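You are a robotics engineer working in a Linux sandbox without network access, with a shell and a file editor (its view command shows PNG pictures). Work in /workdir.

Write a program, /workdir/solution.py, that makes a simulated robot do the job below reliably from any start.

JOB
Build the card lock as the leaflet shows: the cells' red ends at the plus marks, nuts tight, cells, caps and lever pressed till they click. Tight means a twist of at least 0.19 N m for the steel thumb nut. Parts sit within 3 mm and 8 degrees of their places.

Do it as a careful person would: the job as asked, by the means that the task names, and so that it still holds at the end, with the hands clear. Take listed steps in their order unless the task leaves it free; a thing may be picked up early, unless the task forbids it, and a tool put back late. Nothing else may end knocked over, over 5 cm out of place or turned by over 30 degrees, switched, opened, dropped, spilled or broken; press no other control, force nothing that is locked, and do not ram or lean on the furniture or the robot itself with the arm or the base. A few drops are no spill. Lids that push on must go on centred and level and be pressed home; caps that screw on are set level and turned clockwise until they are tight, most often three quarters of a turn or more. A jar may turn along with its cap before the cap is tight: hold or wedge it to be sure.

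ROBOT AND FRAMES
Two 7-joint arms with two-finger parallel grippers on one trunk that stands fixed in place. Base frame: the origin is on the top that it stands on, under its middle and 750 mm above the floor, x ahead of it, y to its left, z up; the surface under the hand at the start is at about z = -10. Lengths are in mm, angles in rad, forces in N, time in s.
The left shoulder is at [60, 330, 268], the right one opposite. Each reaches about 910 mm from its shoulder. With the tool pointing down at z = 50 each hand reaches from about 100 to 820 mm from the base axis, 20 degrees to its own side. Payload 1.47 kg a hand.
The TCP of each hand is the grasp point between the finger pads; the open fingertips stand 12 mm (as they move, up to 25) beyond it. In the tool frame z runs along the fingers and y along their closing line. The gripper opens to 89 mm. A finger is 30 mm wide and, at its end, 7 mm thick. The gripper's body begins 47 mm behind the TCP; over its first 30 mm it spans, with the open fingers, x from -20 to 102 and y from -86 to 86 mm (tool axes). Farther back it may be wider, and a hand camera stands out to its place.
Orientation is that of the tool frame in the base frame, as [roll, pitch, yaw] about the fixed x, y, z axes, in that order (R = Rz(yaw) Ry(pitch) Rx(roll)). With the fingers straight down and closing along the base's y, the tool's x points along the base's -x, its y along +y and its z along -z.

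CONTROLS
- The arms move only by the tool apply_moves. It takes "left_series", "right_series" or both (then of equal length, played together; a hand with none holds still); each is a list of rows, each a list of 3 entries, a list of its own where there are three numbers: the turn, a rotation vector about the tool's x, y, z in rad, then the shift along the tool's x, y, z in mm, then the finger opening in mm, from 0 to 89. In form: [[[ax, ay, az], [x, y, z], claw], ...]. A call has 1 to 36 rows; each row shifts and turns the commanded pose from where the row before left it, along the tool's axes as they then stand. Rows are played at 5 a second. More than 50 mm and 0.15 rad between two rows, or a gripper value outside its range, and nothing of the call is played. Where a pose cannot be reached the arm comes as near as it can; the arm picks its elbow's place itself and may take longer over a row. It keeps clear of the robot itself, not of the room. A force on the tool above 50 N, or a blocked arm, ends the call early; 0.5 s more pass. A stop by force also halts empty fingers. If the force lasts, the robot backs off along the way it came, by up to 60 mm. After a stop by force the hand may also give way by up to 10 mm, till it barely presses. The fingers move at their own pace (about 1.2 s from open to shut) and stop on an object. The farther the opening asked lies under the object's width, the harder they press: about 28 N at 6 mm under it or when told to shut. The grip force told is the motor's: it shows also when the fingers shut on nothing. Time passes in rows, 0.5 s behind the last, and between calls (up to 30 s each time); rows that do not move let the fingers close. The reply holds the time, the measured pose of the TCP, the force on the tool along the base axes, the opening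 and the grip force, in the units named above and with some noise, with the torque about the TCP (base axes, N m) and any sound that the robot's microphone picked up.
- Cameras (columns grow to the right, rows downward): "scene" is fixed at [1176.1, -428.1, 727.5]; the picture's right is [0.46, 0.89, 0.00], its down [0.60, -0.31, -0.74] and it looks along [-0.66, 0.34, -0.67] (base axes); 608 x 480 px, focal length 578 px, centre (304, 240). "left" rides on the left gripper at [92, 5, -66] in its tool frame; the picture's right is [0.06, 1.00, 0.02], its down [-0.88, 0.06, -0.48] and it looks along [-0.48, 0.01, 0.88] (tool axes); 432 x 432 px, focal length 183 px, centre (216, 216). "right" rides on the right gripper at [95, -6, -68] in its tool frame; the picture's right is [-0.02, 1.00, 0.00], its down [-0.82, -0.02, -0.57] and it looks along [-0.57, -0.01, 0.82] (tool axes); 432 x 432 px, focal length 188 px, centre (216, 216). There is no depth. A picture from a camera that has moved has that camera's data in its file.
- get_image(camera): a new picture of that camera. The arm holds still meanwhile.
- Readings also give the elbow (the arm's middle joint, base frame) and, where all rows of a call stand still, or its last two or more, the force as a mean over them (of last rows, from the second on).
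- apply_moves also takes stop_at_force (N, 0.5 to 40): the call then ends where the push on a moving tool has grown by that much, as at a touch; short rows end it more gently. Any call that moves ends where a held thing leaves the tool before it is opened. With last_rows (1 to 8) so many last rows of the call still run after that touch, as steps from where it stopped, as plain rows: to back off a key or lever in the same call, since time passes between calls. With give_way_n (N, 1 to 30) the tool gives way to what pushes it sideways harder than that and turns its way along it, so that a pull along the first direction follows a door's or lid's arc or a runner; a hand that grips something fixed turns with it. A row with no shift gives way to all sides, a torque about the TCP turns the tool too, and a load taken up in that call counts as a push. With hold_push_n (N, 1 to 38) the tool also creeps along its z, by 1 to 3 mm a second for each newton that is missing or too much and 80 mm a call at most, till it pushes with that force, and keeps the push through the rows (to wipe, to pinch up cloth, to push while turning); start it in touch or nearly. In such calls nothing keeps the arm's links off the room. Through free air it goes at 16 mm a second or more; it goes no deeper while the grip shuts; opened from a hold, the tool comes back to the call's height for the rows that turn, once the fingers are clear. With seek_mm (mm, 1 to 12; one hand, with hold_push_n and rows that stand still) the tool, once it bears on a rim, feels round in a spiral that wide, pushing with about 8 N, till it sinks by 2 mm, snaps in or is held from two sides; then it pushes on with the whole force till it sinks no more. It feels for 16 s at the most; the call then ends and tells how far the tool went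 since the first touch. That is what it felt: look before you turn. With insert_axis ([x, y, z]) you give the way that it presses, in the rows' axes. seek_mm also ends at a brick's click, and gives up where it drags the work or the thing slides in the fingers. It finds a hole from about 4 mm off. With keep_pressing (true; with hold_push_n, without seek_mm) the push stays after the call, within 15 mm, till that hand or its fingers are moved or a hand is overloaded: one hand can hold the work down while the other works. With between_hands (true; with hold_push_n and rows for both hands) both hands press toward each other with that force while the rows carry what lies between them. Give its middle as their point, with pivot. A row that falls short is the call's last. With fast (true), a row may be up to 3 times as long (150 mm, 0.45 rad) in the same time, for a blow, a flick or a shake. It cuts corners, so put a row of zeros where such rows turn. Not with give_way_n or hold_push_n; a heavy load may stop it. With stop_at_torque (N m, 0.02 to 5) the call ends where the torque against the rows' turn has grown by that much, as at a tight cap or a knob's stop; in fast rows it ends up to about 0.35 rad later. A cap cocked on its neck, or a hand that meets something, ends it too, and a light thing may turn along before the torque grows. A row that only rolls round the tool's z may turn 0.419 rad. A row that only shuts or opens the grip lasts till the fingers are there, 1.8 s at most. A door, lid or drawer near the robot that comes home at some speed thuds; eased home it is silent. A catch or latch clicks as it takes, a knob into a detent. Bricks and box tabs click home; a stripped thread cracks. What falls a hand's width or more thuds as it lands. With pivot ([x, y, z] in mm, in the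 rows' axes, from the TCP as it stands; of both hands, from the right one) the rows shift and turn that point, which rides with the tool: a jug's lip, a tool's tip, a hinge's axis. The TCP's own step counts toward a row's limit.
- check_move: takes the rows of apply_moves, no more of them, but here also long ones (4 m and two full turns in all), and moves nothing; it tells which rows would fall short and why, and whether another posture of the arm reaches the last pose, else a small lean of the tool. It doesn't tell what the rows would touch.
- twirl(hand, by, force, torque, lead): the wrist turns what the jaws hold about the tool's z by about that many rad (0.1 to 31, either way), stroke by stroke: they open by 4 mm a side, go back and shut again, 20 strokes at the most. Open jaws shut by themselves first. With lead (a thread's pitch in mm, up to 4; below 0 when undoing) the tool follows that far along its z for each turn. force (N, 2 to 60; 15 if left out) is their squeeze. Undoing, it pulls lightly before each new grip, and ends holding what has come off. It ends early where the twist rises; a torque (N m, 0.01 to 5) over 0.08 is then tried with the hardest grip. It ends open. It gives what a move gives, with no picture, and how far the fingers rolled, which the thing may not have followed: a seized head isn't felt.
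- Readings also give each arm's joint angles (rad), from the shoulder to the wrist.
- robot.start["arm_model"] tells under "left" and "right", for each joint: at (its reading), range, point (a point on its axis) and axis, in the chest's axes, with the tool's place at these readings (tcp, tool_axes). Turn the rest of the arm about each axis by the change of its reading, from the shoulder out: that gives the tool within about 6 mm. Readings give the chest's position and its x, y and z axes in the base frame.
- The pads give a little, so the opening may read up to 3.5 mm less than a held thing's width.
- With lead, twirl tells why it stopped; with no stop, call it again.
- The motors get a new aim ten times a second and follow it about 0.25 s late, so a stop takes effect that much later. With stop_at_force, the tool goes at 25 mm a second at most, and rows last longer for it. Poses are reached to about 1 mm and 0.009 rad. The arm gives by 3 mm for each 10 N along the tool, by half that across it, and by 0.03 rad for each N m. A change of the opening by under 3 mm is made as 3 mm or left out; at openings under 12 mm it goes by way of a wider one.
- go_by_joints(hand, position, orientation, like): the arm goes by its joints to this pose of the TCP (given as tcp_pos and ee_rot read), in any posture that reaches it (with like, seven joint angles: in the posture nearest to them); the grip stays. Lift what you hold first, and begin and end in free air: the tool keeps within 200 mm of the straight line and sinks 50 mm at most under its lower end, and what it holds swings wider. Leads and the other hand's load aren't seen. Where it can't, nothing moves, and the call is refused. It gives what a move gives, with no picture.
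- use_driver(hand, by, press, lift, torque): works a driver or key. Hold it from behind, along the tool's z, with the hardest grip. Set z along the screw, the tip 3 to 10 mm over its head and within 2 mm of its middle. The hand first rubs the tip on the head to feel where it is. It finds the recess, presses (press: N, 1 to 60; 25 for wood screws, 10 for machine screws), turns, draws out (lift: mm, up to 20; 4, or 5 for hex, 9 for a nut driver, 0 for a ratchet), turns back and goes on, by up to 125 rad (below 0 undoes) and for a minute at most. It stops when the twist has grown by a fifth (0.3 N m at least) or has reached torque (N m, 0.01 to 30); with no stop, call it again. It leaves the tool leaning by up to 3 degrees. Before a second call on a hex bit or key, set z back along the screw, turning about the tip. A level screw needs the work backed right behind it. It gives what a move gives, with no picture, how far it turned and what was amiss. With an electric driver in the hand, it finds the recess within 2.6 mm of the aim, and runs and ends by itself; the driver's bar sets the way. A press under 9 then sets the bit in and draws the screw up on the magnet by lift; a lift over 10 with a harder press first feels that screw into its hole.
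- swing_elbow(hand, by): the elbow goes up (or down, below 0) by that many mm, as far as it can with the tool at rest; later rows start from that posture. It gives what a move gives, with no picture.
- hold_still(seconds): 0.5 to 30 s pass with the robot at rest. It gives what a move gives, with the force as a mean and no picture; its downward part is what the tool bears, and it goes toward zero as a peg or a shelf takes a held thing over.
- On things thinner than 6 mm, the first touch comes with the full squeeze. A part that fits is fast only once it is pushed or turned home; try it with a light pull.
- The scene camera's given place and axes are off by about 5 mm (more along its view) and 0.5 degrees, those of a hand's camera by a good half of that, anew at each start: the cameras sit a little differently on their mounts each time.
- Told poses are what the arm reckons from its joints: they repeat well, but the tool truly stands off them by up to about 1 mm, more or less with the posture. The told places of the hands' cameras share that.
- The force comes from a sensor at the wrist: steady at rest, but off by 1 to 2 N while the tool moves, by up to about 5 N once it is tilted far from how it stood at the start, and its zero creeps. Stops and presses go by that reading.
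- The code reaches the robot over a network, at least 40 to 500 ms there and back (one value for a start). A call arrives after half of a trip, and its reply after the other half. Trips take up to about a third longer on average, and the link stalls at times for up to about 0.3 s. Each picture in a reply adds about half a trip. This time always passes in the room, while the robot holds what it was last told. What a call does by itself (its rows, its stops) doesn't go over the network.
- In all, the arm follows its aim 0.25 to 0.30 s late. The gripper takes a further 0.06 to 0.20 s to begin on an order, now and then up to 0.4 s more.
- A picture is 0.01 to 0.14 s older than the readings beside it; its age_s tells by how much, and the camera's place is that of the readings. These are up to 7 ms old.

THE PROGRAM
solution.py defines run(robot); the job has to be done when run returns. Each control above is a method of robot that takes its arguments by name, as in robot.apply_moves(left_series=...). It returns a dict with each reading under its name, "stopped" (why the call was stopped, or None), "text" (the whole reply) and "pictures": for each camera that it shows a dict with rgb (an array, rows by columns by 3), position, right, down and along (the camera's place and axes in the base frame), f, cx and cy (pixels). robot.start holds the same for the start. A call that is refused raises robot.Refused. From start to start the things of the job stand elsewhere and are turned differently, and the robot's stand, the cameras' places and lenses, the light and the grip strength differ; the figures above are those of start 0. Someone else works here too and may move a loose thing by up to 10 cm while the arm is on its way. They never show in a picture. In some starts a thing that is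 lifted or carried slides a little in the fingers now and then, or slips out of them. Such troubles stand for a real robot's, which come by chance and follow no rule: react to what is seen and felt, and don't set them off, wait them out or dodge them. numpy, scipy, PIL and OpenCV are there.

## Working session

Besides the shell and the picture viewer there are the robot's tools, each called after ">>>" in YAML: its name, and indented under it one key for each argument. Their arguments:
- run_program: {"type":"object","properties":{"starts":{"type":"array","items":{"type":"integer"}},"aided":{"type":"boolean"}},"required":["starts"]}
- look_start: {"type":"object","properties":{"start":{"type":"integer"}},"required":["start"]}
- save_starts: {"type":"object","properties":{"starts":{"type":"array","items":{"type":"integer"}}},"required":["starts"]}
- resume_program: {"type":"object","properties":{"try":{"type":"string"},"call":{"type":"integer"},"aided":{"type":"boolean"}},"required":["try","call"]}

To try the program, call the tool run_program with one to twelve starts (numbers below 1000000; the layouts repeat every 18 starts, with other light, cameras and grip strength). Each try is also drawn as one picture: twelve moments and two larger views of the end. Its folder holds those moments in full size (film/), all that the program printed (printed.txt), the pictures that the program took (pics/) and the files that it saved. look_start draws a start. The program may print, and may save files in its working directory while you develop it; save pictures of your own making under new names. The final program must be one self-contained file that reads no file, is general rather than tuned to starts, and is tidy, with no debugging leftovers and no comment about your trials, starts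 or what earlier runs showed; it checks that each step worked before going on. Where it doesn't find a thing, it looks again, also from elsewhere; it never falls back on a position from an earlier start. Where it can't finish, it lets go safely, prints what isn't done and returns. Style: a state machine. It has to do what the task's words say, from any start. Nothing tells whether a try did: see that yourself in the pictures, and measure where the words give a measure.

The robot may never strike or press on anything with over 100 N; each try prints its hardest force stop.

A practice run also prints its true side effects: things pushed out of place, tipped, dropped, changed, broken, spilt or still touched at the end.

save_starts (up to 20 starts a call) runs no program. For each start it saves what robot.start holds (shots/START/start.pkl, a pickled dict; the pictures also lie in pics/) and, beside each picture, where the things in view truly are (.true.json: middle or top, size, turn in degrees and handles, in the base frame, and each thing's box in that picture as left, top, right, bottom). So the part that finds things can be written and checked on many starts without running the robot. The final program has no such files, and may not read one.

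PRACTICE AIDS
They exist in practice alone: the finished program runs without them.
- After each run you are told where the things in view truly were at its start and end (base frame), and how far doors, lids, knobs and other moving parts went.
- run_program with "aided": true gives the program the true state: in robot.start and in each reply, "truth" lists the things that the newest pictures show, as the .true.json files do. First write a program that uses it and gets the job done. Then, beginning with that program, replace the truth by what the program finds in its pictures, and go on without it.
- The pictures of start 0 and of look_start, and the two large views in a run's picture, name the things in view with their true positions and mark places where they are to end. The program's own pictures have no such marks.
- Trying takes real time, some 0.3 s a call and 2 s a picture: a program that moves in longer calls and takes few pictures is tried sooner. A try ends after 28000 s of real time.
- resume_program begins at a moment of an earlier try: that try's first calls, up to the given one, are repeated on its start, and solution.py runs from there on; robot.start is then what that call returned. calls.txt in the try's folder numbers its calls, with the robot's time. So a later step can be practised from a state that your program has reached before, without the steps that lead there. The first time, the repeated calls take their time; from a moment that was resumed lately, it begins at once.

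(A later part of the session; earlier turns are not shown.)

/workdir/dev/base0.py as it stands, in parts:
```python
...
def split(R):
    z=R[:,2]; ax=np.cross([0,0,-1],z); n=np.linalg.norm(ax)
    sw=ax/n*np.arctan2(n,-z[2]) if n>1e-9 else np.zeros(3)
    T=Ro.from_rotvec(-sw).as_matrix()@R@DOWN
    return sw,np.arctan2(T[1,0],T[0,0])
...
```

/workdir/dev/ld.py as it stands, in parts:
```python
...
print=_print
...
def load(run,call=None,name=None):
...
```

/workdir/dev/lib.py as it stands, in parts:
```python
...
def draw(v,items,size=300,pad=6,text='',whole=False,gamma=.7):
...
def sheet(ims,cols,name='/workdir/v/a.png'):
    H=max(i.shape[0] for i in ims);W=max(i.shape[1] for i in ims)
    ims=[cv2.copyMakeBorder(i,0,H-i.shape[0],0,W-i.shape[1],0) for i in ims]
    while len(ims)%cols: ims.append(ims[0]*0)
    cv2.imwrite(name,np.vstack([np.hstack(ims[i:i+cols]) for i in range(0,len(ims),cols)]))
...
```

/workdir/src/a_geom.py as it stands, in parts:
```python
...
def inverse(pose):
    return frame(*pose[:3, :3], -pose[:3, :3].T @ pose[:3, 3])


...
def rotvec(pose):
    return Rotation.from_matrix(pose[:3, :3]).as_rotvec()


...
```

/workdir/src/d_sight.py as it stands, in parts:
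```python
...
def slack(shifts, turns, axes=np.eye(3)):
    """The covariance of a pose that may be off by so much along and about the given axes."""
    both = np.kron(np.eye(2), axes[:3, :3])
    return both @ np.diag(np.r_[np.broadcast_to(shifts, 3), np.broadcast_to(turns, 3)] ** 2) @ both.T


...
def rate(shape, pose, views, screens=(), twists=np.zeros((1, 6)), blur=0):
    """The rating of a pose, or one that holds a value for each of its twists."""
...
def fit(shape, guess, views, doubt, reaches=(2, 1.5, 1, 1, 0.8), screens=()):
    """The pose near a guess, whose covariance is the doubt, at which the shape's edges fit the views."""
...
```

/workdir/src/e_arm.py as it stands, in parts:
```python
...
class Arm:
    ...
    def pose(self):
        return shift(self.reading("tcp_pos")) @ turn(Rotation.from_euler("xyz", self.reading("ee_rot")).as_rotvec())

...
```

```bash
cd /workdir && cat dev/tail.py mk.py dev/ld.py dev/ed.py show.sh dev/stats.py; ls runs; ls runs/017*; ls runs/017*/ | head -50
```

```text
# ---- dev tail
import pickle,time,traceback,base64,zlib
np.set_printoptions(precision=2,suppress=True,linewidth=200)
NAMES={'lock cell':'cell','reader circuit':'circuit','clutch motor':'motor','spring cassette':'cassette','square spindle':'spindle','bronze lock cover':'cover','steel thumb nut':'nut','round reader cap':'cap','green signal lens':'lens','door lever':'lever','lock chassis':'chassis'}
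G=dict(built=[],calls=0,truth=[],views=[],states=[],t0=time.process_time(),pic=0,w0=time.time())
Rating.__repr__=lambda r:f'<m{r.merit:.2f} e{r.edges:.2f} p{r.paints:.2f} s{r.share:.2f}>'
LOG=[]
def out(*a): LOG.append(' '.join(str(x) for x in a))
_print=print
def print(*a,**k): out(*a); _print(f"[{G['calls']}]",str(' '.join(str(x) for x in a))[:150],flush=True)
def log(*a): out('   ',*[f'{x:.2f}' if isinstance(x,(float,np.floating)) else x for x in a])
def missed(arm,miss):
    G.setdefault('miss',[]).append(np.r_[miss[:3,3],rotvec(miss)])
    if length(miss[:3,3])>2 or length(rotvec(miss))>.025: log('MISS',G['calls'],miss[:3,3],rotvec(miss)*57.3)
def drift(arm):
    q=arm.chain.solve(arm.pose,0); r=arm.reading('joint angles'); G.setdefault('drift',[]).append((G['calls'],r,q))
def held(job,view,kept,slid,m):
    a,p=job.arm,job.part; o=[]
    for T in (kept,slid):
        h=inverse(view.tool)@T; o+=[(place(h,p.shape.middle)-place(a.hold,p.shape.middle)).round(1),(rotvec(h@inverse(a.hold))*57.3).round(1)]
    T=[t for t in G['truth'] if NAMES.get(t['name'])==p.kind]
    if T: o+=['err',((p.middle-min((t['centre'] for t in T),key=lambda c:length(c-p.middle)))@view.tool[:3,:3]).round(1)]
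    log('hold' if p.pose is kept else 'SLID',f'v{view.n}',np.array(m),*o)
def PRESS(): return {}
def heard(job):
    return ' ; '.join(l for l in job.rig.reply['text'].split('\n') if l and not l.startswith(('left_','right_','chest','time_s','left joints','right joints','truth'))).replace(': the force on the tool changed by as much as was asked; the commanded pose now lies on the row\'s line, as far along as the tool got','')[:400]
def note(job,tag,p):
    T=[t for t in G['truth'] if NAMES.get(t['name'])==p.kind]; o=''
    if T:
        t=min(T,key=lambda t:length(t['centre']-p.middle)); o=f"err {(p.middle-t['centre']).round(1)} tilt {t['tilt']} yaw {t['yaw']}"
    log(tag,p.kind,p.middle.round(1),'z',p.pose[:3,2],p.rating,o)
def freeze(job,name):
    b=job.bench; g=job.grasp
    return dict(name=name,call=G['calls'],nview=len(G['views']),left=len(job.steps),pose=b.pose,scale=b.scale,lock=b.lock.pose,built=list(G['built']),
        parts=[(p.kind,p.pose,p.rating and (p.rating.edges,p.rating.paints,p.rating.share),0,p is job.part) for p in b.parts],
        arms=[(a.camera.fix,a.camera.casts[:20],a.parked,a.aim,a.opening) for a in job.rig.arms])
def enter(job,state):
    out(f"[{G['calls']} t{job.rig.reply['time_s']:.0f} cpu{time.process_time()-G['t0']:.0f} v{len(G['views'])}]",state.__name__,job.steps[0].kind if job.steps else '')
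    if job.bench: G['states'].append(freeze(job,state.__name__))
    if STOP and STOP(job,state.__name__): raise KeyboardInterrupt
class Proxy:
    def __init__(s,r): s.r=r; s.start=r.start; s.Refused=r.Refused
    def __getattr__(s,n):
        def f(**k):
            G['calls']+=1
            if time.time()-G['w0']>WALL or G['calls']>4000: print('WATCHDOG'); raise KeyboardInterrupt
            try: r=getattr(s.r,n)(**k)
            except s.Refused as e: log('refused',n,str(e)[:80]); raise
            if n=='check_move' and 'fall short' in r['text']: log('SHORT',G['calls'],r['text'][:150])
            if r.get('truth'): G['truth']=r['truth']
            for a in (G['job'].rig.arms if 'job' in G and r.get('truth') and 'left_tcp_pos' in r else ()):
                if a.load:
                    P=shift(r[a.side+'_tcp_pos'])@turn(Rotation.from_euler('xyz',r[a.side+'_ee_rot']).as_rotvec())
                    T=[place(inverse(P),t['centre']) for t in r['truth'] if NAMES.get(t['name'])==a.load.kind]
                    if T:
                        c=min(T,key=length); l=G.get('inhand')
                        if l and l[0] is a.load and length(c-l[1])>1.8: log('TRUE-SLIDE',G['calls'],n,l[1].round(1),'->',c.round(1),r[a.side+'_grip_width'])
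                        G['inhand']=(a.load,c)
            if 'heard' in r['text']: log('SOUND',G['calls'],n,r.get('heard'))
            return r
        return f
_init=View.__init__
def _vi(s,picture,camera,opening):
    _init(s,picture,camera,opening); s.n=len(G['views'])
    G['views'].append(dict({k:v for k,v in picture.items() if k!='rgb'},png=cv2.imencode('.jpg',np.asarray(picture['rgb'],np.uint8),[1,98,cv2.IMWRITE_JPEG_SAMPLING_FACTOR,cv2.IMWRITE_JPEG_SAMPLING_FACTOR_444])[1],mount=camera.mount,opening=opening,truth=G['truth']))
View.__init__=_vi
WALL=5000; STOP=None
_bi=Bench.build_in
def _b(s,part,step): G['built'].append(inverse(s.lock.pose)@part.pose); _bi(s,part,step)
Bench.build_in=_b
def thaw(b,st):
    b.lock.pose=st['lock']; cur=None
    for step,T in zip(LEAFLET,st['built']): b.parts.append(Part(step.kind,b.shapes[step.kind],st['lock']@T)); b.build_in(b.parts[-1],step)
    for k,T,r,_,c in st['parts']:
        b.parts.append(Part(k,b.shapes[k],T,r and Rating(*r)))
        if c: cur=b.parts[-1]
    return cur
RESUME=None
def run(robot):
    p=Proxy(robot); state=None
    if RESUME:
        start,st=pickle.loads(zlib.decompress(base64.b64decode(RESUME)))
        for c in start['pictures'].values(): c['rgb']=np.full((432,432,3),128,np.uint8)
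        p.start=start; job=Job(p); job.rig.reply=robot.start; job.set_up(st['pose'],st['scale']); job.steps=job.steps[len(job.steps)-st['left']:]; G['calls']=st['call']
        job.part=thaw(job.bench,st)
        for a,x in zip(job.rig.arms,st['arms']): a.camera.fix,a.camera.casts,a.parked,a.aim,a.opening=x
        state=getattr(job,st['name'])
    else: job=Job(p)
    G['job']=job
    try: job.run(state)
    except KeyboardInterrupt: pass
    except Exception: out(traceback.format_exc()); _print(traceback.format_exc()[-500:])
    start={k:v for k,v in p.start.items() if k not in('pictures','text','truth')}
    start['pictures']={c:{k:v for k,v in d.items() if k!='rgb'} for c,d in p.start['pictures'].items()}
    if job.bench: G['states'].append(freeze(job,'end'))
    pickle.dump(dict(start=start,views=G['views'],states=G['states'],miss=G.get('miss'),drift=G.get('drift')),open('log.pkl','wb'))
    print('END left',len(job.steps),'t',job.rig.reply['time_s'])
    open('log.txt','w').write('\n'.join(LOG)+'\n')
# usage: mk.py [stop=EXPR] [resume=RUN:CALL]
import sys,glob,pickle,zlib,base64
s=''.join(open(f).read() for f in sorted(glob.glob('/workdir/src/*.py')))+open('/workdir/dev/tail.py').read()
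for a in sys.argv[1:]:
    k,v=a.split('=',1)
    if k=='stop': s+=f'STOP=lambda job,name: {v}\n'
    if k=='add': s+=open(v).read()
    if k=='resume':
        r,c=v.split(':'); d=pickle.load(open(f'/workdir/runs/{r}/log.pkl','rb')); st=[x for x in d['states'] if x['call']==int(c) and x['name']=='locate'][0]
        s+=f'RESUME={base64.b64encode(zlib.compress(pickle.dumps((d["start"],st))))!r}\n'
open('/workdir/solution.py','w').write(s); compile(s,'s','exec')
exec(open('/workdir/solution.py').read())
import sys
print=_print
out=_print
class R: pass
def load(run,call=None,name=None):
    d=pickle.load(open(f'/workdir/runs/{run}/log.pkl','rb'))
    st=[s for s in d['states'] if (call is None or s['call']==call) and (name is None or s['name']==name)][-1]
    r=R(); r.start=d['start']
    for c in r.start['pictures'].values(): c['rgb']=np.full((432,432,3),128,np.uint8)
    job=Job(r); job.set_up(st['pose'],st['scale']); job.steps=job.steps[len(job.steps)-st['left']:]; job.part=thaw(job.bench,st)
    for a,x in zip(job.rig.arms,st['arms']): a.camera.fix,a.camera.casts,a.parked,a.aim,a.opening=x
    def view(i):
        p=d['views'][i]; a=min(job.rig.arms,key=lambda a:np.abs(a.camera.mount-p['mount']).sum())
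        v=View(dict(p,rgb=cv2.imdecode(p['png'],1)),a.camera,p['opening']); v.truth=p['truth']; v.i=i; return v
    return job,view,st,d
_l=open('/workdir/dev/lib.py').read(); exec(_l[_l.index('def draw'):_l.index('def truths')])
def sub(path, old, new, count=1):
    path='/workdir/'+path; s=open(path).read(); assert old in s,(path,old); open(path,'w').write(s.replace(old,new,count))
def between(path, a, b, new):
    path='/workdir/'+path; s=open(path).read(); i=s.index(a); j=s.index(b,i) if b else len(s); open(path,'w').write(s[:i]+new+s[j:])
#!/bin/bash
# show.sh RUN FROM_REGEX TO_REGEX [GREP]
f=runs/$1/log.txt; [ -f $f ] || f=runs/$1/printed.txt
awk "/$2/{f=1} /$3/{if(f)exit} f" $f | grep -E "${4:-.}" | sed -E 's/stopped in row [0-9]+ \((left|right) hand\)/stop/; s/the (left|right) tool went since the first touch//; s/; the commanded pose.*//; s/it sank and bears again, or is held from two sides/SANK/' | tr -s ' ' | sed 's/\[ /[/g; s/ \]/]/g' | cut -c1-250
import pickle,sys,numpy as np
np.set_printoptions(precision=2,suppress=True,linewidth=200)
for r in sys.argv[1:]:
    d=pickle.load(open(f'runs/{r}/log.pkl','rb')); m=np.array(d['miss']); m[:,3:]*=57.3
    print(r,len(m),'miss mean',m.mean(0),'sd',m.std(0))
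    D=np.array([r-q for c,r,q in d['drift'] if q is not None]); print(' drift max',np.abs(D).max(0),'sd',D.std(0),'none',sum(q is None for c,r,q in d['drift']))
002_start9
004_start9
005_start9
006_start2
007_start2
008_start13
008_start2
009_start2
010_start0
010_start1
010_start11
010_start13
010_start15
010_start17
010_start3
010_start4
010_start5
010_start6
010_start7
010_start8
011_start7
012_start17
013_start17
014_start17
014_start6
014_start7
014_start8
015_start6
015_start7
017_start0
017_start13
017_start17
017_start6
017_start8
017_start9
018_start6
runs/017_start0:
calls.txt
film
film.png
log.pkl
log.txt
pics
printed.txt
solution.py

runs/017_start13:
calls.txt
film
film.png
log.pkl
log.txt
pics
printed.txt
solution.py

runs/017_start17:
calls.txt
film
film.png
log.pkl
log.txt
pics
printed.txt
solution.py

runs/017_start6:
calls.txt
film
film.png
log.pkl
log.txt
pics
printed.txt
solution.py

runs/017_start8:
calls.txt
film
film.png
log.pkl
log.txt
pics
printed.txt
solution.py

runs/017_start9:
calls.txt
film
film.png
log.pkl
log.txt
pics
printed.txt
solution.py
runs/017_start0/:
calls.txt
film
film.png
log.pkl
log.txt
pics
printed.txt
solution.py

runs/017_start13/:
calls.txt
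film
film.png
log.pkl
log.txt
pics
printed.txt
solution.py

runs/017_start17/:
calls.txt
film
film.png
log.pkl
log.txt
pics
printed.txt
solution.py

runs/017_start6/:
calls.txt
film
film.png
log.pkl
log.txt
pics
printed.txt
solution.py

runs/017_start8/:
calls.txt
film
film.png
log.pkl
log.txt
pics
printed.txt
solution.py
```

```bash
cd /workdir && for s in 0 6 8 9 13 17; do grep -E "^ *chassis" runs/017_start$s/log.txt; done; ./show.sh 017_start9 'find_chassis' 'locate circuit' | head -60
```

```text
    chassis [568.73  44.95   2.25] 0.98 <m0.42 e0.42 p0.84 s0.98>
    chassis [381.99  -8.5    2.6 ] 0.98 <m0.44 e0.44 p0.86 s0.96>
    chassis [416.51  -5.17   4.88] 0.94 <m0.49 e0.49 p0.86 s0.98>
    chassis [394.58  41.67   9.04] 0.96 <m0.43 e0.44 p0.82 s0.97>
    chassis [407.86 -11.19   9.73] 0.93 <m0.41 e0.41 p0.82 s0.99>
    chassis [407.88 -37.96   2.52] 0.97 <m0.46 e0.45 p0.86 s1.00>
[0 t0 cpu0 v2] find_chassis cell
 MISS 22 [-2.21 -0.41 -1.02] [-0.21 -0. 0.12]
 chassis [394.58 41.67 9.04] 0.96 <m0.43 e0.44 p0.82 s0.97>
[92 t117 cpu19 v30] take_stock cell
 found cover [208.2 184.9 22.2] z [-0.08 0.01 1.] <m0.43 e0.52 p0.74 s0.64> err [3.2 0.9 -0.8] tilt 0 yaw 81.0
 found circuit [358.9 -267.3 16.6] z [0. 0. 1.] <m0.56 e0.55 p0.92 s1.01> err [-0.1 0.7 -0.4] tilt 0 yaw -120.0
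 found cassette [500.2 -22.1 16.8] z [0.01 0. 1.] <m0.58 e0.59 p0.94 s0.91> err [0.2 0.9 -0.2] tilt 0 yaw 72.0
 found cap [300.5 404.7 6.4] z [0.03 0.34 0.94] <m0.53 e0.53 p0.82 s0.99> err [0.5 0.7 -0.6] tilt 19 yaw -170.0
 found cell [483.7 231.2 15.1] z [-0.01 0.01 1.] <m0.54 e0.54 p0.76 s0.99> err [0.7 1.2 -0.9] tilt 15 yaw -99.0
 found cell [411.1 259.4 16.] z [0.06 -0.01 1.] <m0.53 e0.56 p0.82 s0.87> err [1.1 0.4 -0.] tilt 15 yaw 84.0
 found cell [489.5 323.3 16.5] z [0.13 -0.02 0.99] <m0.51 e0.52 p0.76 s0.96> err [0.5 1.3 0.5] tilt 15 yaw 85.0
 found cell [417.6 347.3 16.3] z [0.01 0. 1.] <m0.50 e0.51 p0.84 s0.95> err [0.6 0.3 0.3] tilt 15 yaw 81.0
 found motor [315.9 18.9 19.7] z [0.01 -0. 1.] <m0.47 e0.47 p0.75 s1.01> err [0.9 -0.1 0.7] tilt 0 yaw 41.0
 found lens [163. 22.3 5.1] z [-0.01 -0.01 1.] <m0.45 e0.46 p0.86 s0.96> err [-0. 0.3 1.1] tilt 0 yaw -142.0
 found lever [153.2 -190.4 13.6] z [-0.39 0.92 -0.07] <m0.33 e0.32 p0.82 s1.02> err [1.2 -1.4 -0.4] tilt 90 yaw -158.0
 found nut [343.6 334. 15.6] z [-0.01 0.01 1.] <m0.56 e0.54 p0.84 s1.04> err [0.6 1. -0.4] tilt 0 yaw -141.0
 found nut [345.3 251.2 15.8] z [-0.01 0. 1.] <m0.54 e0.54 p0.86 s1.01> err [1.3 1.2 -0.2] tilt 0 yaw 138.0
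 found spindle [434.5 -229.2 34.] z [0.01 0. 1.] <m0.43 e0.44 p0.81 s0.93> err [0.5 -0.2 -0.] tilt 0 yaw -69.0
[92 t117 cpu82 v30] locate cell
 close 20 cell [482.5 234.7 13.2] z [-0.01 -0.02 1.] <m0.49 e0.50 p0.82 s0.96> err [-0.5 4.7 -2.8] tilt 15 yaw -99.0
 close 20 cell [482.5 234.7 13.1] z [-0.02 -0.01 1.] <m0.49 e0.50 p0.82 s0.96> err [-0.5 4.7 -2.9] tilt 15 yaw -99.0
[103 t160 cpu83 v33] choose_grasp cell
Setback: there is no grasp on the cell.
[103 t160 cpu84 v33] recover cell
[104 t164 cpu84 v33] survey cell
 track 0 [-0.25 -0.2] -0.01 0.30
 track 3 [-0.37 -0.24] -0.01 0.26
 track 8 [-0.38 -0.26] -0.01 0.26
 track 8 [-0.36 -0.25] -0.01 0.26
[179 t237 cpu96 v56] take_stock cell
 found cover [203.1 184.3 19.4] z [-0.02 0.01 1.] <m0.50 e0.54 p0.76 s0.82> err [-1.9 0.3 -3.6] tilt 0 yaw 81.0
 found circuit [359.1 -267.1 16.6] z [0. -0. 1.] <m0.53 e0.52 p0.92 s1.06> err [0.1 0.9 -0.4] tilt 0 yaw -120.0
 found cassette [500.2 -21.3 16.] z [0.02 -0.01 1.] <m0.49 e0.50 p0.89 s0.93> err [0.2 1.7 -1.] tilt 0 yaw 72.0
 found cap [297. 405. 3.9] z [0.04 0.34 0.94] <m0.40 e0.40 p0.78 s0.97> err [-3. 1. -3.1] tilt 19 yaw -170.0
 found cell [481.6 233.4 10.5] z [-0.23 0.04 0.97] <m0.52 e0.52 p0.73 s1.00> err [-1.4 3.4 -5.5] tilt 15 yaw -99.0
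 found cell [408.6 260.6 11.1] z [0.19 -0.01 0.98] <m0.49 e0.52 p0.79 s0.85> err [-1.4 1.6 -4.9] tilt 15 yaw 84.0
 found cell [486.8 324.3 11.4] z [0.12 -0.03 0.99] <m0.48 e0.48 p0.78 s0.99> err [-2.2 2.3 -4.6] tilt 15 yaw 85.0
 found cell [414.9 347.8 12.9] z [-0.14 0.09 0.99] <m0.38 e0.38 p0.74 s1.02> err [-2.1 0.8 -3.1] tilt 15 yaw 81.0
 found motor [310.9 21.2 19.7] z [-0.01 0.01 1.] <m0.37 e0.37 p0.71 s0.99> err [-4.1 2.2 0.7] tilt 0 yaw 41.0
 found lens [162.2 23.4 4.1] z [-0.01 -0.01 1.] <m0.47 e0.49 p0.85 s0.89> err [-0.8 1.4 0.1] tilt 0 yaw -142.0
 found lever [152.7 -188. 14.6] z [-0.37 0.93 -0.] <m0.44 e0.44 p0.85 s0.93> err [0.7 1. 0.6] tilt 90 yaw -158.0
 found nut [342.6 253.2 14.4] z [-0.01 0.01 1.] <m0.38 e0.37 p0.78 s1.01> err [-1.4 3.2 -1.6] tilt 0 yaw 138.0
 found nut [338.7 334. 14.5] z [-0.01 0.02 1.] <m0.36 e0.36 p0.74 s1.00> err [-4.3 1. -1.5] tilt 0 yaw -141.0
 found spindle [434.7 -228.8 34.1] z [0. -0. 1.] <m0.39 e0.39 p0.80 s1.01> err [0.7 0.2 0.1] tilt 0 yaw -69.0
[179 t237 cpu150 v56] locate cell
 close 20 cell [483.5 232.2 15.9] z [-0.27 0.07 0.96] <m0.49 e0.49 p0.80 s0.99> err [0.5 2.2 -0.1] tilt 15 yaw -99.0
 close 20 cell [483.7 232.3 16.3] z [0.01 0.01 1.] <m0.49 e0.49 p0.80 s1.00> err [0.7 2.3 0.3] tilt 15 yaw -99.0
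[192 t286 cpu152 v59] choose_grasp cell
 grasp True right 1.28 tilt 0.03/0.00 [0. 0. -3.] 18.00 10.00
 grasp True left 1.30 tilt 0.03/0.00 [-0. 0. -3.] 18.00 10.00
[197 t296 cpu152 v59] pick cell
 pregrasp [0.27 -0.38 -0.02] <m0.58 e0.58 p0.69 s1.00>
 left -0.15 width -0.34 28.0 [-0.5 -0.2 3.2]
 hold v60 [0.43 0.48] [-0.1 -0.1 0.1] [0. -0.2 -0.1] [-0.8 -0.5 0.6] [-0.5 -0.7 -0.2] err [-1.8 -0.5 -0.8]
[203 t305 cpu152 v61] carry cell
 hold v61 [0.51 0.53] [0.1 -0.2 -0.] [0. 0. -0.1] [-1. -0.4 0.9] [0. -0.6 0.1] err [-1.7 -0.4 0.4]
 track 0 [-0.72 1.37] 0.15 0.52
[207 t308 cpu152 v62] insert cell
 hold v62 [0.48 0.48] [0.1 0.1 -0.1] [-0. 0.1 0.1] [-0.1 -0.1 0.1] [0. -0.1 0.4] err [-2.5 -0.4 -0.4]
 track 0 [-0.49 -0.49] 0.06 0.54
```

```bash
cd /workdir && ./show.sh 017_start13 'locate motor' 'zzz' | head -110
```

```text
[353 t547 cpu110 v82] locate motor
 close 20 motor [488.8 -78.4 19.5] z [-0.01 -0. 1.] <m0.50 e0.50 p0.75 s1.00> err [-0.2 0.6 -0.5] tilt 0 yaw 95.0
 close 20 motor [488.7 -78.4 19.5] z [-0.01 -0.01 1.] <m0.50 e0.50 p0.74 s1.00> err [-0.3 0.6 -0.5] tilt 0 yaw 95.0
[367 t574 cpu111 v85] choose_grasp motor
 grasp True left 0.57 tilt 0.01/0.00 [0. 0. 9.28] 18.00 10.00
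 MISS 371 [2.13 0.11 -1.36] [-0.11 -0.09 -0.22]
[373 t587 cpu111 v85] pick motor
 pregrasp [-0.25 -0.76 0.05] <m0.45 e0.45 p0.63 s1.10>
 left -0.47 width 0.05 27.9 [0. 0. 0.1]
 hold v86 [0.33 0.36] [-0. 0.1 0.] [0. 0.1 0.] [-0.2 0.6 0.1] [0.2 -0.2 -1.] err [-0.8 -0.5 -0.]
[379 t595 cpu111 v87] carry motor
 hold v87 [0.45 0.44] [0. 0.2 -0.1] [-0. -0.2 -0.] [-0.1 0.3 0.1] [0.2 -1.1 -0.6] err [0.2 0.2 -0.2]
 track 0 [0.24 -0.7] -0.06 0.45
[383 t603 cpu112 v88] insert motor
 hold v88 [0.48 0.47] [0. -0. 0.] [-0. 0. -0.] [0.2 0.1 -0.2] [0.1 -0.5 -0.4] err [0.4 0.3 -0.1]
 track 0 [0.12 0.29] -0.02 0.43
 land [0. 0. 0.] -> [0.1 -0.45 4.68] [0.05 0.08 -0.1] [-0.9 1. 2.8] a touch in row 5; it went on from row 11
 land [-0.1 0.32 -0.38] -> [0.21 -0.23 3.78] [-0.07 0.07 -0.51] [-0.2 0.4 -0.2] a touch in row 5; it went on from row 10
 land [-0.65 0.39 -0.01] -> [0.18 0.27 0.28] [-0.08 0.12 0.01] [-0.7 1. 2.9] a touch in row 8; it went on from row 10
[393 t620 cpu112 v89] fasten motor
[393 t620 cpu112 v89] inspect motor
 track 0 [0.26 -0.04] 0.07 0.37
 SEAT motor [-0.01 0.43 -0.03] 0.32 <m0.37 e0.42 p0.81 s0.73> True
 seat motor [407.9 -71.4 50.2] z [-0. 0.01 1.] <m0.37 e0.42 p0.81 s0.73> err [-0.1 -0.4 -0.8] tilt 0 yaw -86.0
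[400 t628 cpu114 v91] locate cassette
 close 20 cassette [492.4 -234.6 16.9] z [-0.01 0. 1.] <m0.68 e0.68 p0.89 s1.00> err [0.4 0.4 -1.1] tilt 0 yaw -3.0
 close 20 cassette [492.3 -234.6 17.] z [-0. 0. 1.] <m0.68 e0.67 p0.89 s1.00> err [0.3 0.4 -1.] tilt 0 yaw -3.0
[411 t646 cpu115 v94] choose_grasp cassette
 grasp True right 0.55 tilt 0.01/0.00 [0. 0. 6.28] 18.00 10.00
[414 t649 cpu115 v94] pick cassette
 pregrasp [-0.05 -0.04 -0.05] <m0.65 e0.67 p0.90 s0.92>
 left -0.36 width 0.08 28.0 [0.7 -0.2 0.4]
 hold v95 [0.64 0.65] [-0.2 0.5 0.1] [-0.1 -0.1 -0.] [-1. 0.5 0.8] [0. -0.7 -0.1] err [-0.2 -0.4 0.5]
[420 t657 cpu115 v96] carry cassette
 hold v96 [0.6 0.59] [0.2 -0. -0.2] [0. 0.1 -0.1] [-0.2 0. 0.1] [-0.2 -0.2 -0.] err [-0.6 -0. 0.5]
 track 0 [-0.15 0.2] 0.05 0.44
[424 t660 cpu116 v97] insert cassette
 hold v97 [0.54 0.55] [-0. 0. 0.1] [-0.1 0.3 0.2] [0.4 0. -0.3] [-0.4 0.8 0.] err [-0.6 -0.1 1.]
 track 0 [-0.26 -0.16] 0.04 0.30
 track 3 [-0.28 -0.13] 0.03 0.26
 track 8 [-0.29 -0.14] 0.04 0.26
 track 8 [-0.3 -0.14] 0.04 0.26
 land [0. 0. 0.] -> [0.54 0.21 5.43] [-0.04 0.21 -0.2] [-0.5 -0.7 3.4] a touch in row 4; it went on from row 11
 land [-0.46 -0.15 0.01] -> [-0.26 -0.19 0.53] [-0.04 0.21 -0.2] [-0.9 -0.6 3.4] a touch in row 8; it went on from row 11
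[432 t676 cpu118 v98] fasten cassette
[432 t676 cpu118 v98] inspect cassette
 track 0 [-0.15 0.49] -0.07 0.35
 SEAT cassette [0.1 0.36 0.34] 0.68 <m0.56 e0.59 p0.96 s0.86> True
 seat cassette [410.9 -105.3 48.1] z [-0.01 -0.01 1.] <m0.56 e0.59 p0.96 s0.86> err [0.9 0.7 0.1] tilt 0 yaw 5.0
[441 t684 cpu119 v100] locate spindle
 close 20 spindle [468.7 -311.3 33.5] z [-0. -0. 1.] <m0.52 e0.52 p0.70 s1.00> err [0.7 -0.3 -0.5] tilt 0 yaw -28.0
 close 20 spindle [468.7 -311.3 33.9] z [-0. 0. 1.] <m0.51 e0.51 p0.71 s1.00> err [0.7 -0.3 -0.1] tilt 0 yaw -28.0
[452 t698 cpu120 v103] choose_grasp spindle
 grasp True right 0.42 tilt 0.00/0.00 [0. 0. 34.11] 18.00 10.00
[455 t701 cpu120 v103] pick spindle
 pregrasp [-0. 0.31 0.03] <m0.44 e0.44 p0.67 s1.04>
 left 0.62 width 0.36 28.2 [0.5 -0.4 0.4]
 hold v104 [0.37 0.46] [-0. 0.3 -0.1] [-0.1 0.2 0.] [0.2 0.9 0.4] [0. -1.2 -0.1] err [-0.7 -0.5 1.]
[461 t709 cpu121 v105] carry spindle
 hold v105 [0.53 0.55] [0.3 -0.2 0.5] [0.1 -0.4 -0.1] [-0.6 -0.3 1.5] [-0.1 -0.7 -0.1] err [-0.3 -1. 1.3]
 track 0 [0.33 -0.01] -0.06 0.44
[466 t715 cpu121 v106] insert spindle
 hold v106 [0.51 0.54] [-0.1 -0. -0.1] [-0. 0.1 -0.] [-0.5 -0.1 0.6] [-0. -0.2 -0.1] err [-0.9 -1.2 0.7]
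 track 0 [0.03 -0.14] 0.07 0.48
 land [0. 0. 0.] -> [0.12 0.11 -0.95] [0.12 -0.13 0.12] [-0.6 -1.1 3.6] a touch in row 15; it went on from row 17
[472 t726 cpu122 v107] fasten spindle
[472 t726 cpu122 v107] inspect spindle
 track 0 [-0.37 0.3] -0.03 0.35
 SEAT spindle [0.07 0.2 -0.35] 0.62 <m0.35 e0.45 p0.55 s0.68> True
 seat spindle [411.1 -105.6 64.1] z [-0. -0.01 1.] <m0.35 e0.45 p0.55 s0.68> err [1.1 0.4 -0.9] tilt 0 yaw 4.0
[479 t733 cpu124 v109] locate cover
 close 20 cover [188.1 -162.6 18.1] z [-0.16 -0.01 0.99] <m0.60 e0.63 p0.86 s0.86> err [0.1 0.4 -0.9] tilt 9 yaw -93.0
 close 20 cover [188.1 -162.6 18.1] z [-0.16 -0.01 0.99] <m0.60 e0.63 p0.86 s0.86> err [0.1 0.4 -0.9] tilt 9 yaw -93.0
[491 t762 cpu125 v112] choose_grasp cover
 grasp True left 0.95 tilt 0.04/0.20 [-0. -0.6 13.76] 18.00 10.00
[496 t774 cpu126 v112] pick cover
 pregrasp [-0.62 -0.49 0.2] <m0.58 e0.63 p0.86 s0.80>
 left 0.82 width 0.89 27.3 [-3. 1.3 0.2]
 SLID v113 [0.37 0.53] [0.2 -0.4 0.3] [-0.1 0.1 0.1] [-0.9 -0.1 6.4] [0.1 4.6 -0.3] err [0.4 0. 2.9]
[502 t782 cpu126 v114] carry cover
 MISS 504 [-0.57 -1. -1.65] [-0.07 -0.01 0.09]
 hold v114 [0.42 0.46] [-0. 0.1 -0.1] [-0.5 -0.2 -0.1] [-0.4 0.3 -1.9] [-0.5 -2. -0.3] err [0.5 0.1 2.9]
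 track 0 [0. 0.] 0.00 0.00
 track 3 [-3.29 -5.72] 0.48 -0.04
 track 8 [-10.69 -18.6] 1.55 -0.04
 track 8 [-26.27 -29.78] 1.18 0.01
Setback: the lock is not where it was.
[506 t786 cpu127 v115] recover cover
Setback: there is no way for the cover.
[506 t786 cpu127 v115] recover cover
Setback: there is no way for the cover.
[506 t786 cpu127 v115] recover cover
Setback: there is no way for the cover.
[506 t786 cpu127 v115] recover cover
Setback: there is no way for the cover.
Not done: cover, nut, nut, cap, lens, lever
END left 6 t 786.4
```

```bash
cd /workdir && export OMP_NUM_THREADS=1 && cat dev/lib.py && cat > dev/tcam.py <<'E'
exec(open('/workdir/dev/ld.py').read())
job,view,st,d=load(sys.argv[1],None,'take_stock')
b=job.bench
for i in range(int(sys.argv[2]),int(sys.argv[3])):
    v=view(i)
    r=rate(b.shapes['chassis'],b.pose,[v])
    if r.share<0.3: continue
    p=fit(b.shapes['chassis'],b.pose,[v],slack(3,0.02),(3,2,2,1.5,1,1,0.8))
    r2=rate(b.shapes['chassis'],p,[v])
    ch=inverse(v.pose)@b.pose@inverse(p)@v.pose
    side='L' if v.camera is job.rig.arms[0].camera else 'R'
    print(i,side,v.eye.round(0),r,r2,ch[:3,3],rotvec(ch)*57.3,d['views'][i].get('age_s'))
E
python dev/tcam.py 017_start9 0 70
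```

```text
import glob,pickle,time,sys
for _f in sorted(glob.glob('/workdir/src/*.py')): exec(compile(open(_f).read(),_f,'exec'))
np.set_printoptions(precision=2,suppress=True,linewidth=200)
NAMES={'lock cell':'cell','reader circuit':'circuit','clutch motor':'motor','spring cassette':'cassette','square spindle':'spindle','bronze lock cover':'cover','steel thumb nut':'nut','round reader cap':'cap','green signal lens':'lens','door lever':'lever','lock chassis':'chassis'}
def mkviews(d):
    st=d['start']; cams={}
    for h in('left','right'):
        T=shift(st[h+'_tcp_pos'])@turn(Rotation.from_euler('xyz',st[h+'_ee_rot']).as_rotvec()); cams[h]=Camera(st['pictures'][h],T)
    out=[]
    for c in [dict(st['pictures'][h],cam=h,tag='start',read=st,truth=st.get('truth')) for h in cams]+d['log']:
        v=View(c,cams[c['cam']],c['read'][c['cam']+'_grip_width']); v.tag=c['tag']; v.truth=c['truth']; v.side=c['cam']; out.append(v)
    return cams,out
def draw(v,items,size=300,pad=6,text='',whole=False,gamma=.7):
    uvs=[v.outline(s,T)[1] for s,T in items]
    uv=uvs[0] if uvs else []
    if whole or not len(uv): lo=np.zeros(2);hi=lo+432
    else: lo=uv.min(0)-pad;hi=uv.max(0)+pad
    m=(lo+hi)/2; k=size/(hi-lo).max(); lo=m-size/2/k
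    im=cv2.warpAffine(v.layer('image')[...,::-1],np.array([[k,0,-k*lo[0]],[0,k,-k*lo[1]]]),(size,size),flags=cv2.INTER_CUBIC); im=(255*np.clip(im/255.,0,1)**gamma).astype(np.uint8)
    for n,uv in enumerate(uvs):
        for u in (uv-lo)*k: cv2.circle(im,tuple((u*16).astype(int)),10 if k>2 else 2,[(255,0,255),(0,255,255),(255,255,0)][n%3],-1,cv2.LINE_AA,4)
    cv2.putText(im,text,(2,12),0,.4,(0,0,0),3);cv2.putText(im,text,(2,12),0,.4,(255,255,255),1)
    return im
def sheet(ims,cols,name='/workdir/v/a.png'):
    H=max(i.shape[0] for i in ims);W=max(i.shape[1] for i in ims)
    ims=[cv2.copyMakeBorder(i,0,H-i.shape[0],0,W-i.shape[1],0) for i in ims]
    while len(ims)%cols: ims.append(ims[0]*0)
    cv2.imwrite(name,np.vstack([np.hstack(ims[i:i+cols]) for i in range(0,len(ims),cols)]))
def truths(views):
    d={}
    for v in views:
        for t in v.truth or []: d[(t['name'],tuple(t['centre']))]=t
    return list(d.values())
def load10(n):
    cams,V=mkviews(pickle.load(open(f'/workdir/runs/010_start{n}/log.pkl','rb')))
    T,s,fx=pickle.load(open('/workdir/dev/cal10.pkl','rb'))[n]
    for h in cams: cams[h].fix=fx[h]
    for v in V: v.align()
    return cams,V,T,s
S10=[0,1,3,4,5,6,7,8,11,13,15,17]
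0 L [287. 263. 400.] <m0.22 e0.23 p0.66 s1.01> <m0.38 e0.38 p0.79 s1.01> [1.48 8.35 0.93] [1.1  0.29 0.25] 0.042
1 R [ 360. -112.  341.] <m0.46 e0.44 p0.76 s1.10> <m0.48 e0.46 p0.76 s1.10> [-0.16  0.32  1.73] [0.16 0.07 0.08] 0.039
2 L [377. 109. 219.] <m0.36 e0.36 p0.78 s0.97> <m0.50 e0.50 p0.82 s0.97> [-0.18 -0.17  0.12] [ 0.17 -0.17 -0.  ] 0.033
3 L [403.  44. 231.] <m0.49 e0.49 p0.80 s0.97> <m0.54 e0.54 p0.81 s0.98> [0.9  0.1  0.03] [-0.07 -0.36 -0.  ] 0.042
4 L [488. -25. 196.] <m0.39 e0.39 p0.84 s0.93> <m0.45 e0.46 p0.84 s0.93> [-0.06 -1.5   0.01] [-0.59  0.11  0.16] 0.029
5 L [371.  -6. 222.] <m0.38 e0.40 p0.77 s0.91> <m0.52 e0.54 p0.81 s0.92> [-0.79 -1.07 -0.51] [-0.16  0.41  0.43] 0.038
6 L [400.  48. 231.] <m0.48 e0.47 p0.80 s1.03> <m0.53 e0.52 p0.81 s1.03> [-0.28  0.84 -0.14] [0.4  0.12 0.17] 0.038
7 R [336.  20. 220.] <m0.43 e0.43 p0.79 s0.98> <m0.46 e0.46 p0.79 s0.98> [0.62 0.36 0.25] [-0.03 -0.15 -0.07] 0.022
8 R [397.  47. 232.] <m0.47 e0.48 p0.78 s0.96> <m0.48 e0.48 p0.77 s0.96> [0.88 0.31 0.16] [ 0.11 -0.16 -0.05] 0.045
9 R [474. 134. 195.] <m0.36 e0.37 p0.77 s0.96> <m0.42 e0.42 p0.79 s0.96> [ 1.12 -1.08 -0.05] [-0.31 -0.14 -0.08] 0.035
10 R [455.  15. 222.] <m0.47 e0.47 p0.79 s0.98> <m0.48 e0.48 p0.79 s0.98> [-0.15 -1.04 -0.26] [-0.27  0.05  0.04] 0.051
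11 R [402.  40. 232.] <m0.47 e0.47 p0.76 s1.03> <m0.50 e0.49 p0.77 s1.03> [ 0.21  0.03 -0.41] [ 0.01 -0.18  0.01] 0.051
12 R [509. -17. 202.] <m0.41 e0.49 p0.81 s0.62> <m0.41 e0.50 p0.82 s0.62> [-0.96 -0.2   0.36] [-0.    0.23  0.04] 0.023
13 R [403.   3. 200.] <m0.51 e0.51 p0.75 s1.01> <m0.52 e0.52 p0.76 s1.01> [-0.17  0.02 -0.19] [ 0.02 -0.01  0.02] 0.021
14 R [232. -73. 201.] <m0.30 e0.44 p0.81 s0.38> <m0.33 e0.49 p0.81 s0.38> [-1.89 -0.4  -0.95] [-0.27  0.49 -0.03] 0.052
15 R [ 505. -113.  202.] <m0.31 e0.46 p0.77 s0.38> <m0.31 e0.46 p0.76 s0.38> [-0.49 -1.83  2.3 ] [-0.5   0.42  0.25] 0.029
27 L [535. 173. 201.] <m0.31 e0.37 p0.82 s0.63> <m0.35 e0.42 p0.81 s0.63> [ 1.9  -1.62  2.32] [-0.28 -0.8  -0.51] 0.033
28 L [260. 194. 200.] <m0.15 e0.19 p0.74 s0.54> <m0.39 e0.49 p0.77 s0.54> [-1.19 -0.33  1.12] [-0.29  0.19  0.38] 0.053
31 L [550. 221. 132.] <m-0.01 e0.06 p0.46 s0.53> <m-0.02 e0.05 p0.46 s0.52> [ 2.12 -1.35  0.47] [-0.46 -0.89 -0.41] 0.048
32 L [486. 307. 124.] <m0.06 e0.13 p0.56 s0.32> <m0.06 e0.13 p0.60 s0.36> [-1.98  0.8   2.44] [-0.29  1.72  1.27] 0.033
35 L [354. 394. 209.] <m0.04 e0.11 p0.51 s0.35> <m0.07 e0.16 p0.53 s0.35> [-0.36  4.12  5.19] [-0.06 -0.58  0.59] 0.028
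39 L [334. 174. 207.] <m0.05 e0.08 p0.65 s0.62> <m0.09 e0.12 p0.64 s0.63> [-7.09 10.23  0.48] [3.48 1.92 0.62] 0.042
40 L [522. 171. 207.] <m0.08 e0.16 p0.54 s0.48> <m0.14 e0.24 p0.54 s0.48> [ 6.07 -0.89  2.31] [ 0.57 -0.87 -0.2 ] 0.039
41 L [506.  76. 207.] <m0.08 e0.12 p0.62 s0.68> <m0.19 e0.22 p0.71 s0.67> [ 5.5  -2.25 -4.32] [-0.78 -1.49 -0.23] 0.037
42 L [252.  89. 205.] <m0.07 e0.12 p0.58 s0.61> <m0.07 e0.13 p0.57 s0.61> [-1.11  1.63  0.22] [0.26 0.2  0.41] 0.048
43 L [245.  15. 205.] <m0.06 e0.10 p0.60 s0.75> <m0.06 e0.10 p0.60 s0.75> [2.71 0.63 1.66] [ 0.55 -0.81 -0.29] 0.046
44 R [399.   2. 206.] <m0.48 e0.50 p0.76 s0.90> <m0.50 e0.52 p0.77 s0.90> [-0.77 -1.21 -0.37] [-0.31  0.2   0.12] 0.035
45 R [505. -15. 209.] <m0.40 e0.41 p0.78 s0.93> <m0.44 e0.45 p0.79 s0.93> [-0.4  -0.46  0.03] [ 0.01  0.08 -0.03] 0.053
46 R [ 502. -111.  209.] <m0.39 e0.40 p0.78 s0.92> <m0.39 e0.40 p0.79 s0.92> [ 0.13 -1.    0.79] [-0.17  0.07  0.02] 0.047
49 R [ 308. -188.  208.] <m0.42 e0.45 p0.77 s0.85> <m0.43 e0.45 p0.77 s0.85> [ 0.01 -0.22 -0.11] [ 0.03  0.01 -0.01] 0.021
50 R [ 403. -199.  209.] <m0.31 e0.44 p0.77 s0.40> <m0.32 e0.46 p0.77 s0.40> [-0.66  3.32 -2.01] [ 0.98  0.35 -0.17] 0.032
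51 R [ 502. -214.  208.] <m0.38 e0.39 p0.78 s0.88> <m0.38 e0.40 p0.79 s0.88> [ 0.09  0.6  -1.56] [ 0.26  0.   -0.17] 0.054
52 R [ 498. -320.  209.] <m0.30 e0.37 p0.79 s0.59> <m0.33 e0.40 p0.79 s0.59> [-0.01  2.08 -1.43] [ 0.39  0.06 -0.06] 0.038
54 R [ 299. -298.  210.] <m0.35 e0.43 p0.72 s0.59> <m0.34 e0.42 p0.72 s0.57> [-0.39  1.33  0.03] [0.27 0.02 0.02] 0.025
56 L [428. 268. 126.] <m0.22 e0.24 p0.74 s0.82> <m0.42 e0.45 p0.76 s0.82> [-0.21  0.39  0.35] [-0.09 -0.4  -0.22] 0.039
61 L [384.  44. 192.] <m0.19 e0.23 p0.68 s0.64> <m0.41 e0.49 p0.75 s0.64> [ 0.09 -1.67 -0.55] [-0.3   0.26  0.33] 0.029
62 L [385.  45. 152.] <m0.19 e0.28 p0.60 s0.52> <m0.33 e0.43 p0.68 s0.52> [-0.51 -1.19 -0.51] [-0.16  0.4   0.43] 0.027
63 L [454. 138. 166.] <m0.21 e0.26 p0.75 s0.59> <m0.38 e0.47 p0.76 s0.59> [ 0.41 -2.57 -0.16] [-1.05  0.38  0.38] 0.04
64 L [325. 149. 164.] <m0.21 e0.29 p0.66 s0.47> <m0.36 e0.50 p0.66 s0.47> [-0.42 -1.33 -0.58] [-0.29  0.09  0.48] 0.03
68 R [422. 347. 143.] <m0.14 e0.30 p0.45 s0.32> <m0.20 e0.38 p0.48 s0.30> [ 1.05  5.02 -4.91] [1.83 0.13 0.19] 0.043
```

```bash
cd /workdir && export OMP_NUM_THREADS=1 && cat > /tmp/t.py <<'E'
exec(open('/workdir/dev/ld.py').read())
job,view,st,d=load('017_start9',None,'take_stock')
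b=job.bench
for c,r,q in d['drift']:
    if 60<c<215: print(c,r,None if q is None else np.abs(r-q).max().round(2))
sheet([draw(view(i),[(b.shapes['chassis'],b.pose)],432,whole=True,text=str(i)) for i in (28,31,39,41,42,56)],3)
for i in (0,2,28,30,31,39,41,42,56): 
    p=d['views'][i]; print(i,{k:v for k,v in p.items() if k in('f','cx','cy','age_s')})
E
python /tmp/t.py; sed -n 85,112p runs/017_start9/calls.txt | cut -c1-150
```

```text
61 [ 1.16 -0.5  -0.58  2.77 -0.57  1.08  2.57] 0.58
64 [ 1.1   0.2  -0.83  2.24 -0.19  0.86  1.97] 0.83
67 [ 0.44 -1.05 -0.78  2.21 -0.67  1.77  0.73] 1.36
70 [-0.34  0.15  0.46  2.27 -0.55  0.69  1.58] 0.46
73 [-0.41 -0.21  0.53  2.65 -0.32  0.58  1.43] 0.53
76 [-0.19 -0.62  0.41  2.97 -0.07  0.64  1.26] 0.41
79 [-0.18 -0.84  0.5   3.03  0.09  0.93  1.68] 0.5
82 [-0.59 -0.8   0.52  2.97  0.17  1.13  2.27] 0.52
85 [-0.15  0.61  0.84  1.76 -0.72  1.26  2.54] 0.84
88 [-0.11 -0.45  1.03  2.63  0.22  1.    2.26] 1.03
91 [ 0.05 -0.47  1.22  2.54  0.36  1.1   2.52] 1.23
94 [-1.72 -0.55  2.02  2.21  0.71  0.81  2.44] 2.05
99 [-1.86 -0.29  2.23  2.33  0.37  0.66  0.62] 2.23
102 [-1.74 -0.17  2.03  2.5   0.29  0.58  1.1 ] 2.03
106 [-2.7   0.94  2.58  2.97 -0.57  1.39  2.98] 2.61
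109 [-2.48  0.45  2.45  2.68 -0.46  1.15  2.94] 2.45
112 [-2.29  0.03  2.29  2.37 -0.2   1.06  2.74] 2.29
115 [-2.45 -0.37  2.4   1.99  0.1   1.14  2.52] 2.46
121 [-2.92 -0.72  2.54  1.42  0.45  1.43 -3.06] 2.72
124 [-2.41  0.96  2.6   3.02 -0.21  1.2  -2.08] 2.68
127 [-2.03  0.09  2.26  2.43  0.16  0.99 -2.48] 2.26
130 [-2.12 -0.24  2.17  2.21  0.66  0.89 -1.96] 2.21
133 [-1.98 -0.22  2.26  2.22  0.67  0.8  -1.75] 2.28
136 [-2.24  0.85  2.67  3.08 -0.14  0.69 -0.91] 2.82
139 [-1.94  0.59  2.69  2.97 -0.07  0.5  -0.71] 2.79
142 [-2.76  1.    2.38  2.21 -0.64  1.73  0.69] 2.38
145 [ 0.06  0.36  0.95  2.02 -0.37  0.94  2.26] 0.96
148 [ 0.07  0.54  0.84  1.76 -0.47  1.04  2.12] 0.84
151 [-0.25  0.32  0.95  2.05 -0.33  0.92  1.92] 0.95
154 [ 0.16 -0.51  1.03  2.56  0.54  0.93  1.83] 1.05
157 [ 0.41 -0.89  0.72  2.86  0.61  1.11  1.66] 0.72
160 [ 0.14 -0.59  0.69  2.73  0.45  0.94  1.5 ] 0.69
163 [-0.08 -0.29  0.68  2.54  0.24  0.85  1.46] 0.69
166 [-0.21  0.04  0.66  2.27 -0.03  0.84  1.52] 0.66
169 [-0.3  -0.11  0.52  2.41  0.07  0.83  1.21] 0.52
172 [-0.2  -0.49  0.53  2.71  0.31  0.89  1.13] 0.53
175 [ 0.04 -0.93  0.5   2.94  0.45  1.11  1.19] 0.5
178 [ 0.09 -1.11  0.88  2.96  0.51  1.31  1.89] 0.88
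181 [-0.5  -0.59 -0.3   2.26 -0.17  1.46  0.17] 0.42
183 [-0.43  0.08  0.73  2.48  0.38  0.4   2.05] 0.74
188 [-0.47  0.17  0.62  2.41 -0.17  0.6  -0.76] 0.63
191 [-0.41  0.05  0.52  2.57 -0.04  0.53  0.14] 0.52
194 [-0.9  -0.56 -0.01  2.27 -0.01  1.44 -0.01] 0.02
196 [-0.18  0.14  0.39  2.37 -0.04  0.64 -1.48] 0.39
206 [-0.01 -0.16  0.55  2.51  0.13  0.78 -1.22] 0.55
0 {'f': 188.5, 'cx': 216.0, 'cy': 216.0, 'age_s': 0.042}
2 {'f': 188.5, 'cx': 216.0, 'cy': 216.0, 'age_s': 0.033}
28 {'f': 188.5, 'cx': 216.0, 'cy': 216.0, 'age_s': 0.053}
30 {'f': 188.5, 'cx': 216.0, 'cy': 216.0, 'age_s': 0.033}
31 {'f': 188.5, 'cx': 216.0, 'cy': 216.0, 'age_s': 0.048}
39 {'f': 188.5, 'cx': 216.0, 'cy': 216.0, 'age_s': 0.042}
41 {'f': 188.5, 'cx': 216.0, 'cy': 216.0, 'age_s': 0.037}
42 {'f': 188.5, 'cx': 216.0, 'cy': 216.0, 'age_s': 0.048}
56 {'f': 188.5, 'cx': 216.0, 'cy': 216.0, 'age_s': 0.039}
85 112.6 s apply_moves
86 112.7 s get_image
87 112.9 s check_move
88 115.2 s apply_moves
89 115.3 s get_image
90 115.5 s check_move
91 117.2 s apply_moves
92 117.3 s get_image
93 147.4 s check_move
94 150.3 s apply_moves
95 150.4 s get_image
96 150.7 s check_move
97 152.0 s apply_moves
98 156.2 s apply_moves
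99 157.9 s apply_moves
100 158.0 s get_image
101 158.3 s check_move
102 160.1 s apply_moves
103 160.3 s get_image
104 163.7 s apply_moves
105 163.8 s check_move
106 167.3 s apply_moves
107 167.4 s get_image
108 167.6 s check_move
109 169.1 s apply_moves
110 169.2 s get_image
111 169.4 s check_move
112 171.1 s apply_moves
```

View /workdir/v/a.png

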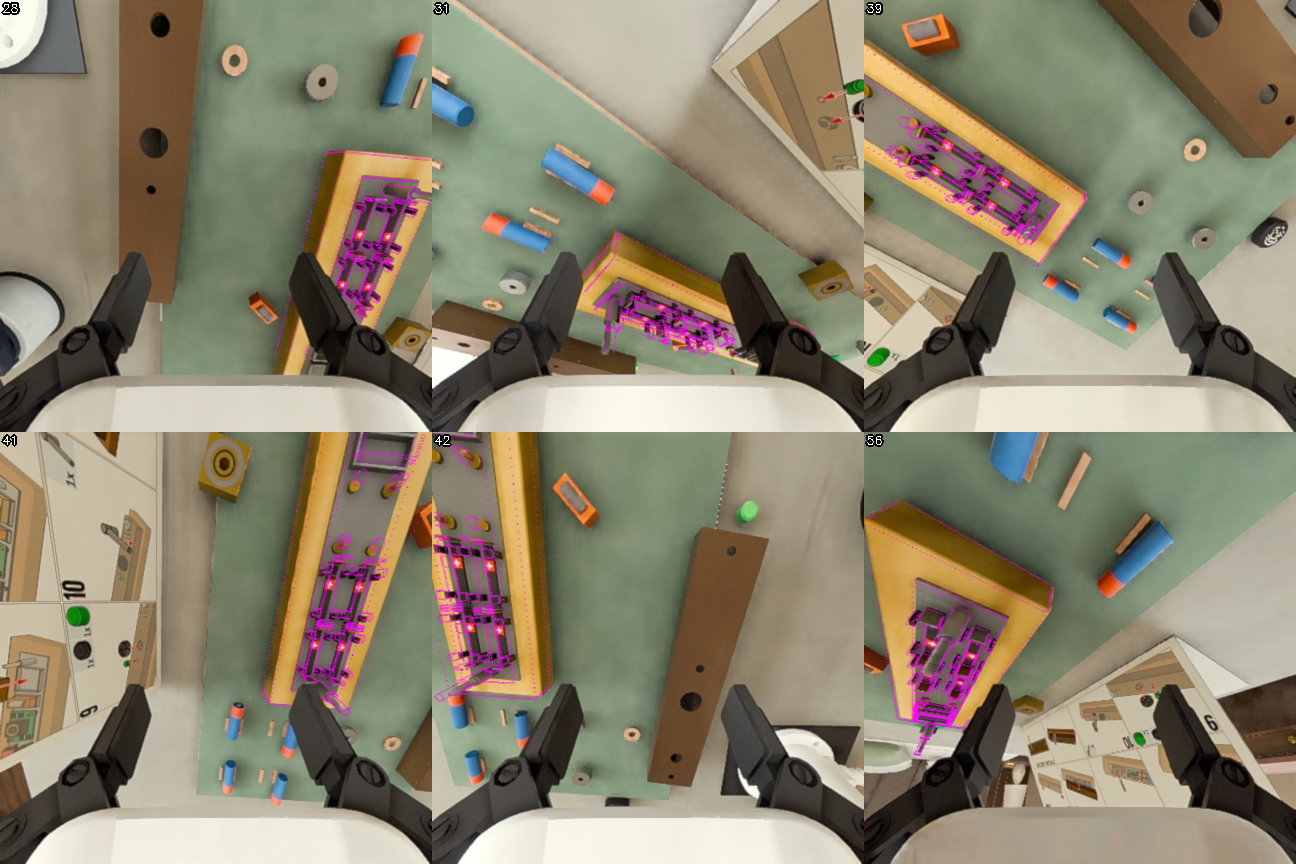

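```bash
cd /workdir && grep -l swing_elbow runs/*/calls.txt; cp solution.py /tmp/sol_keep.py; cat > solution.py <<'E'
import numpy as np
def run(robot):
    def show(t,r): print(t,r['time_s'],r['left_tcp_pos'],r['left_ee_rot'],r['left_joint angles'],r['left_elbow'],r['right_joint angles'],r['right_tcp_pos'],r.get('stopped'))
    show('start',robot.start)
    for hand in ('left','left','right'):
        try:
            r=robot.swing_elbow(hand=hand,by=200); show(hand,r); print(r['text'][:200].split('left_tcp')[0])
        except robot.Refused as e: print('refused',e)
E
```

```text
(no output)
```

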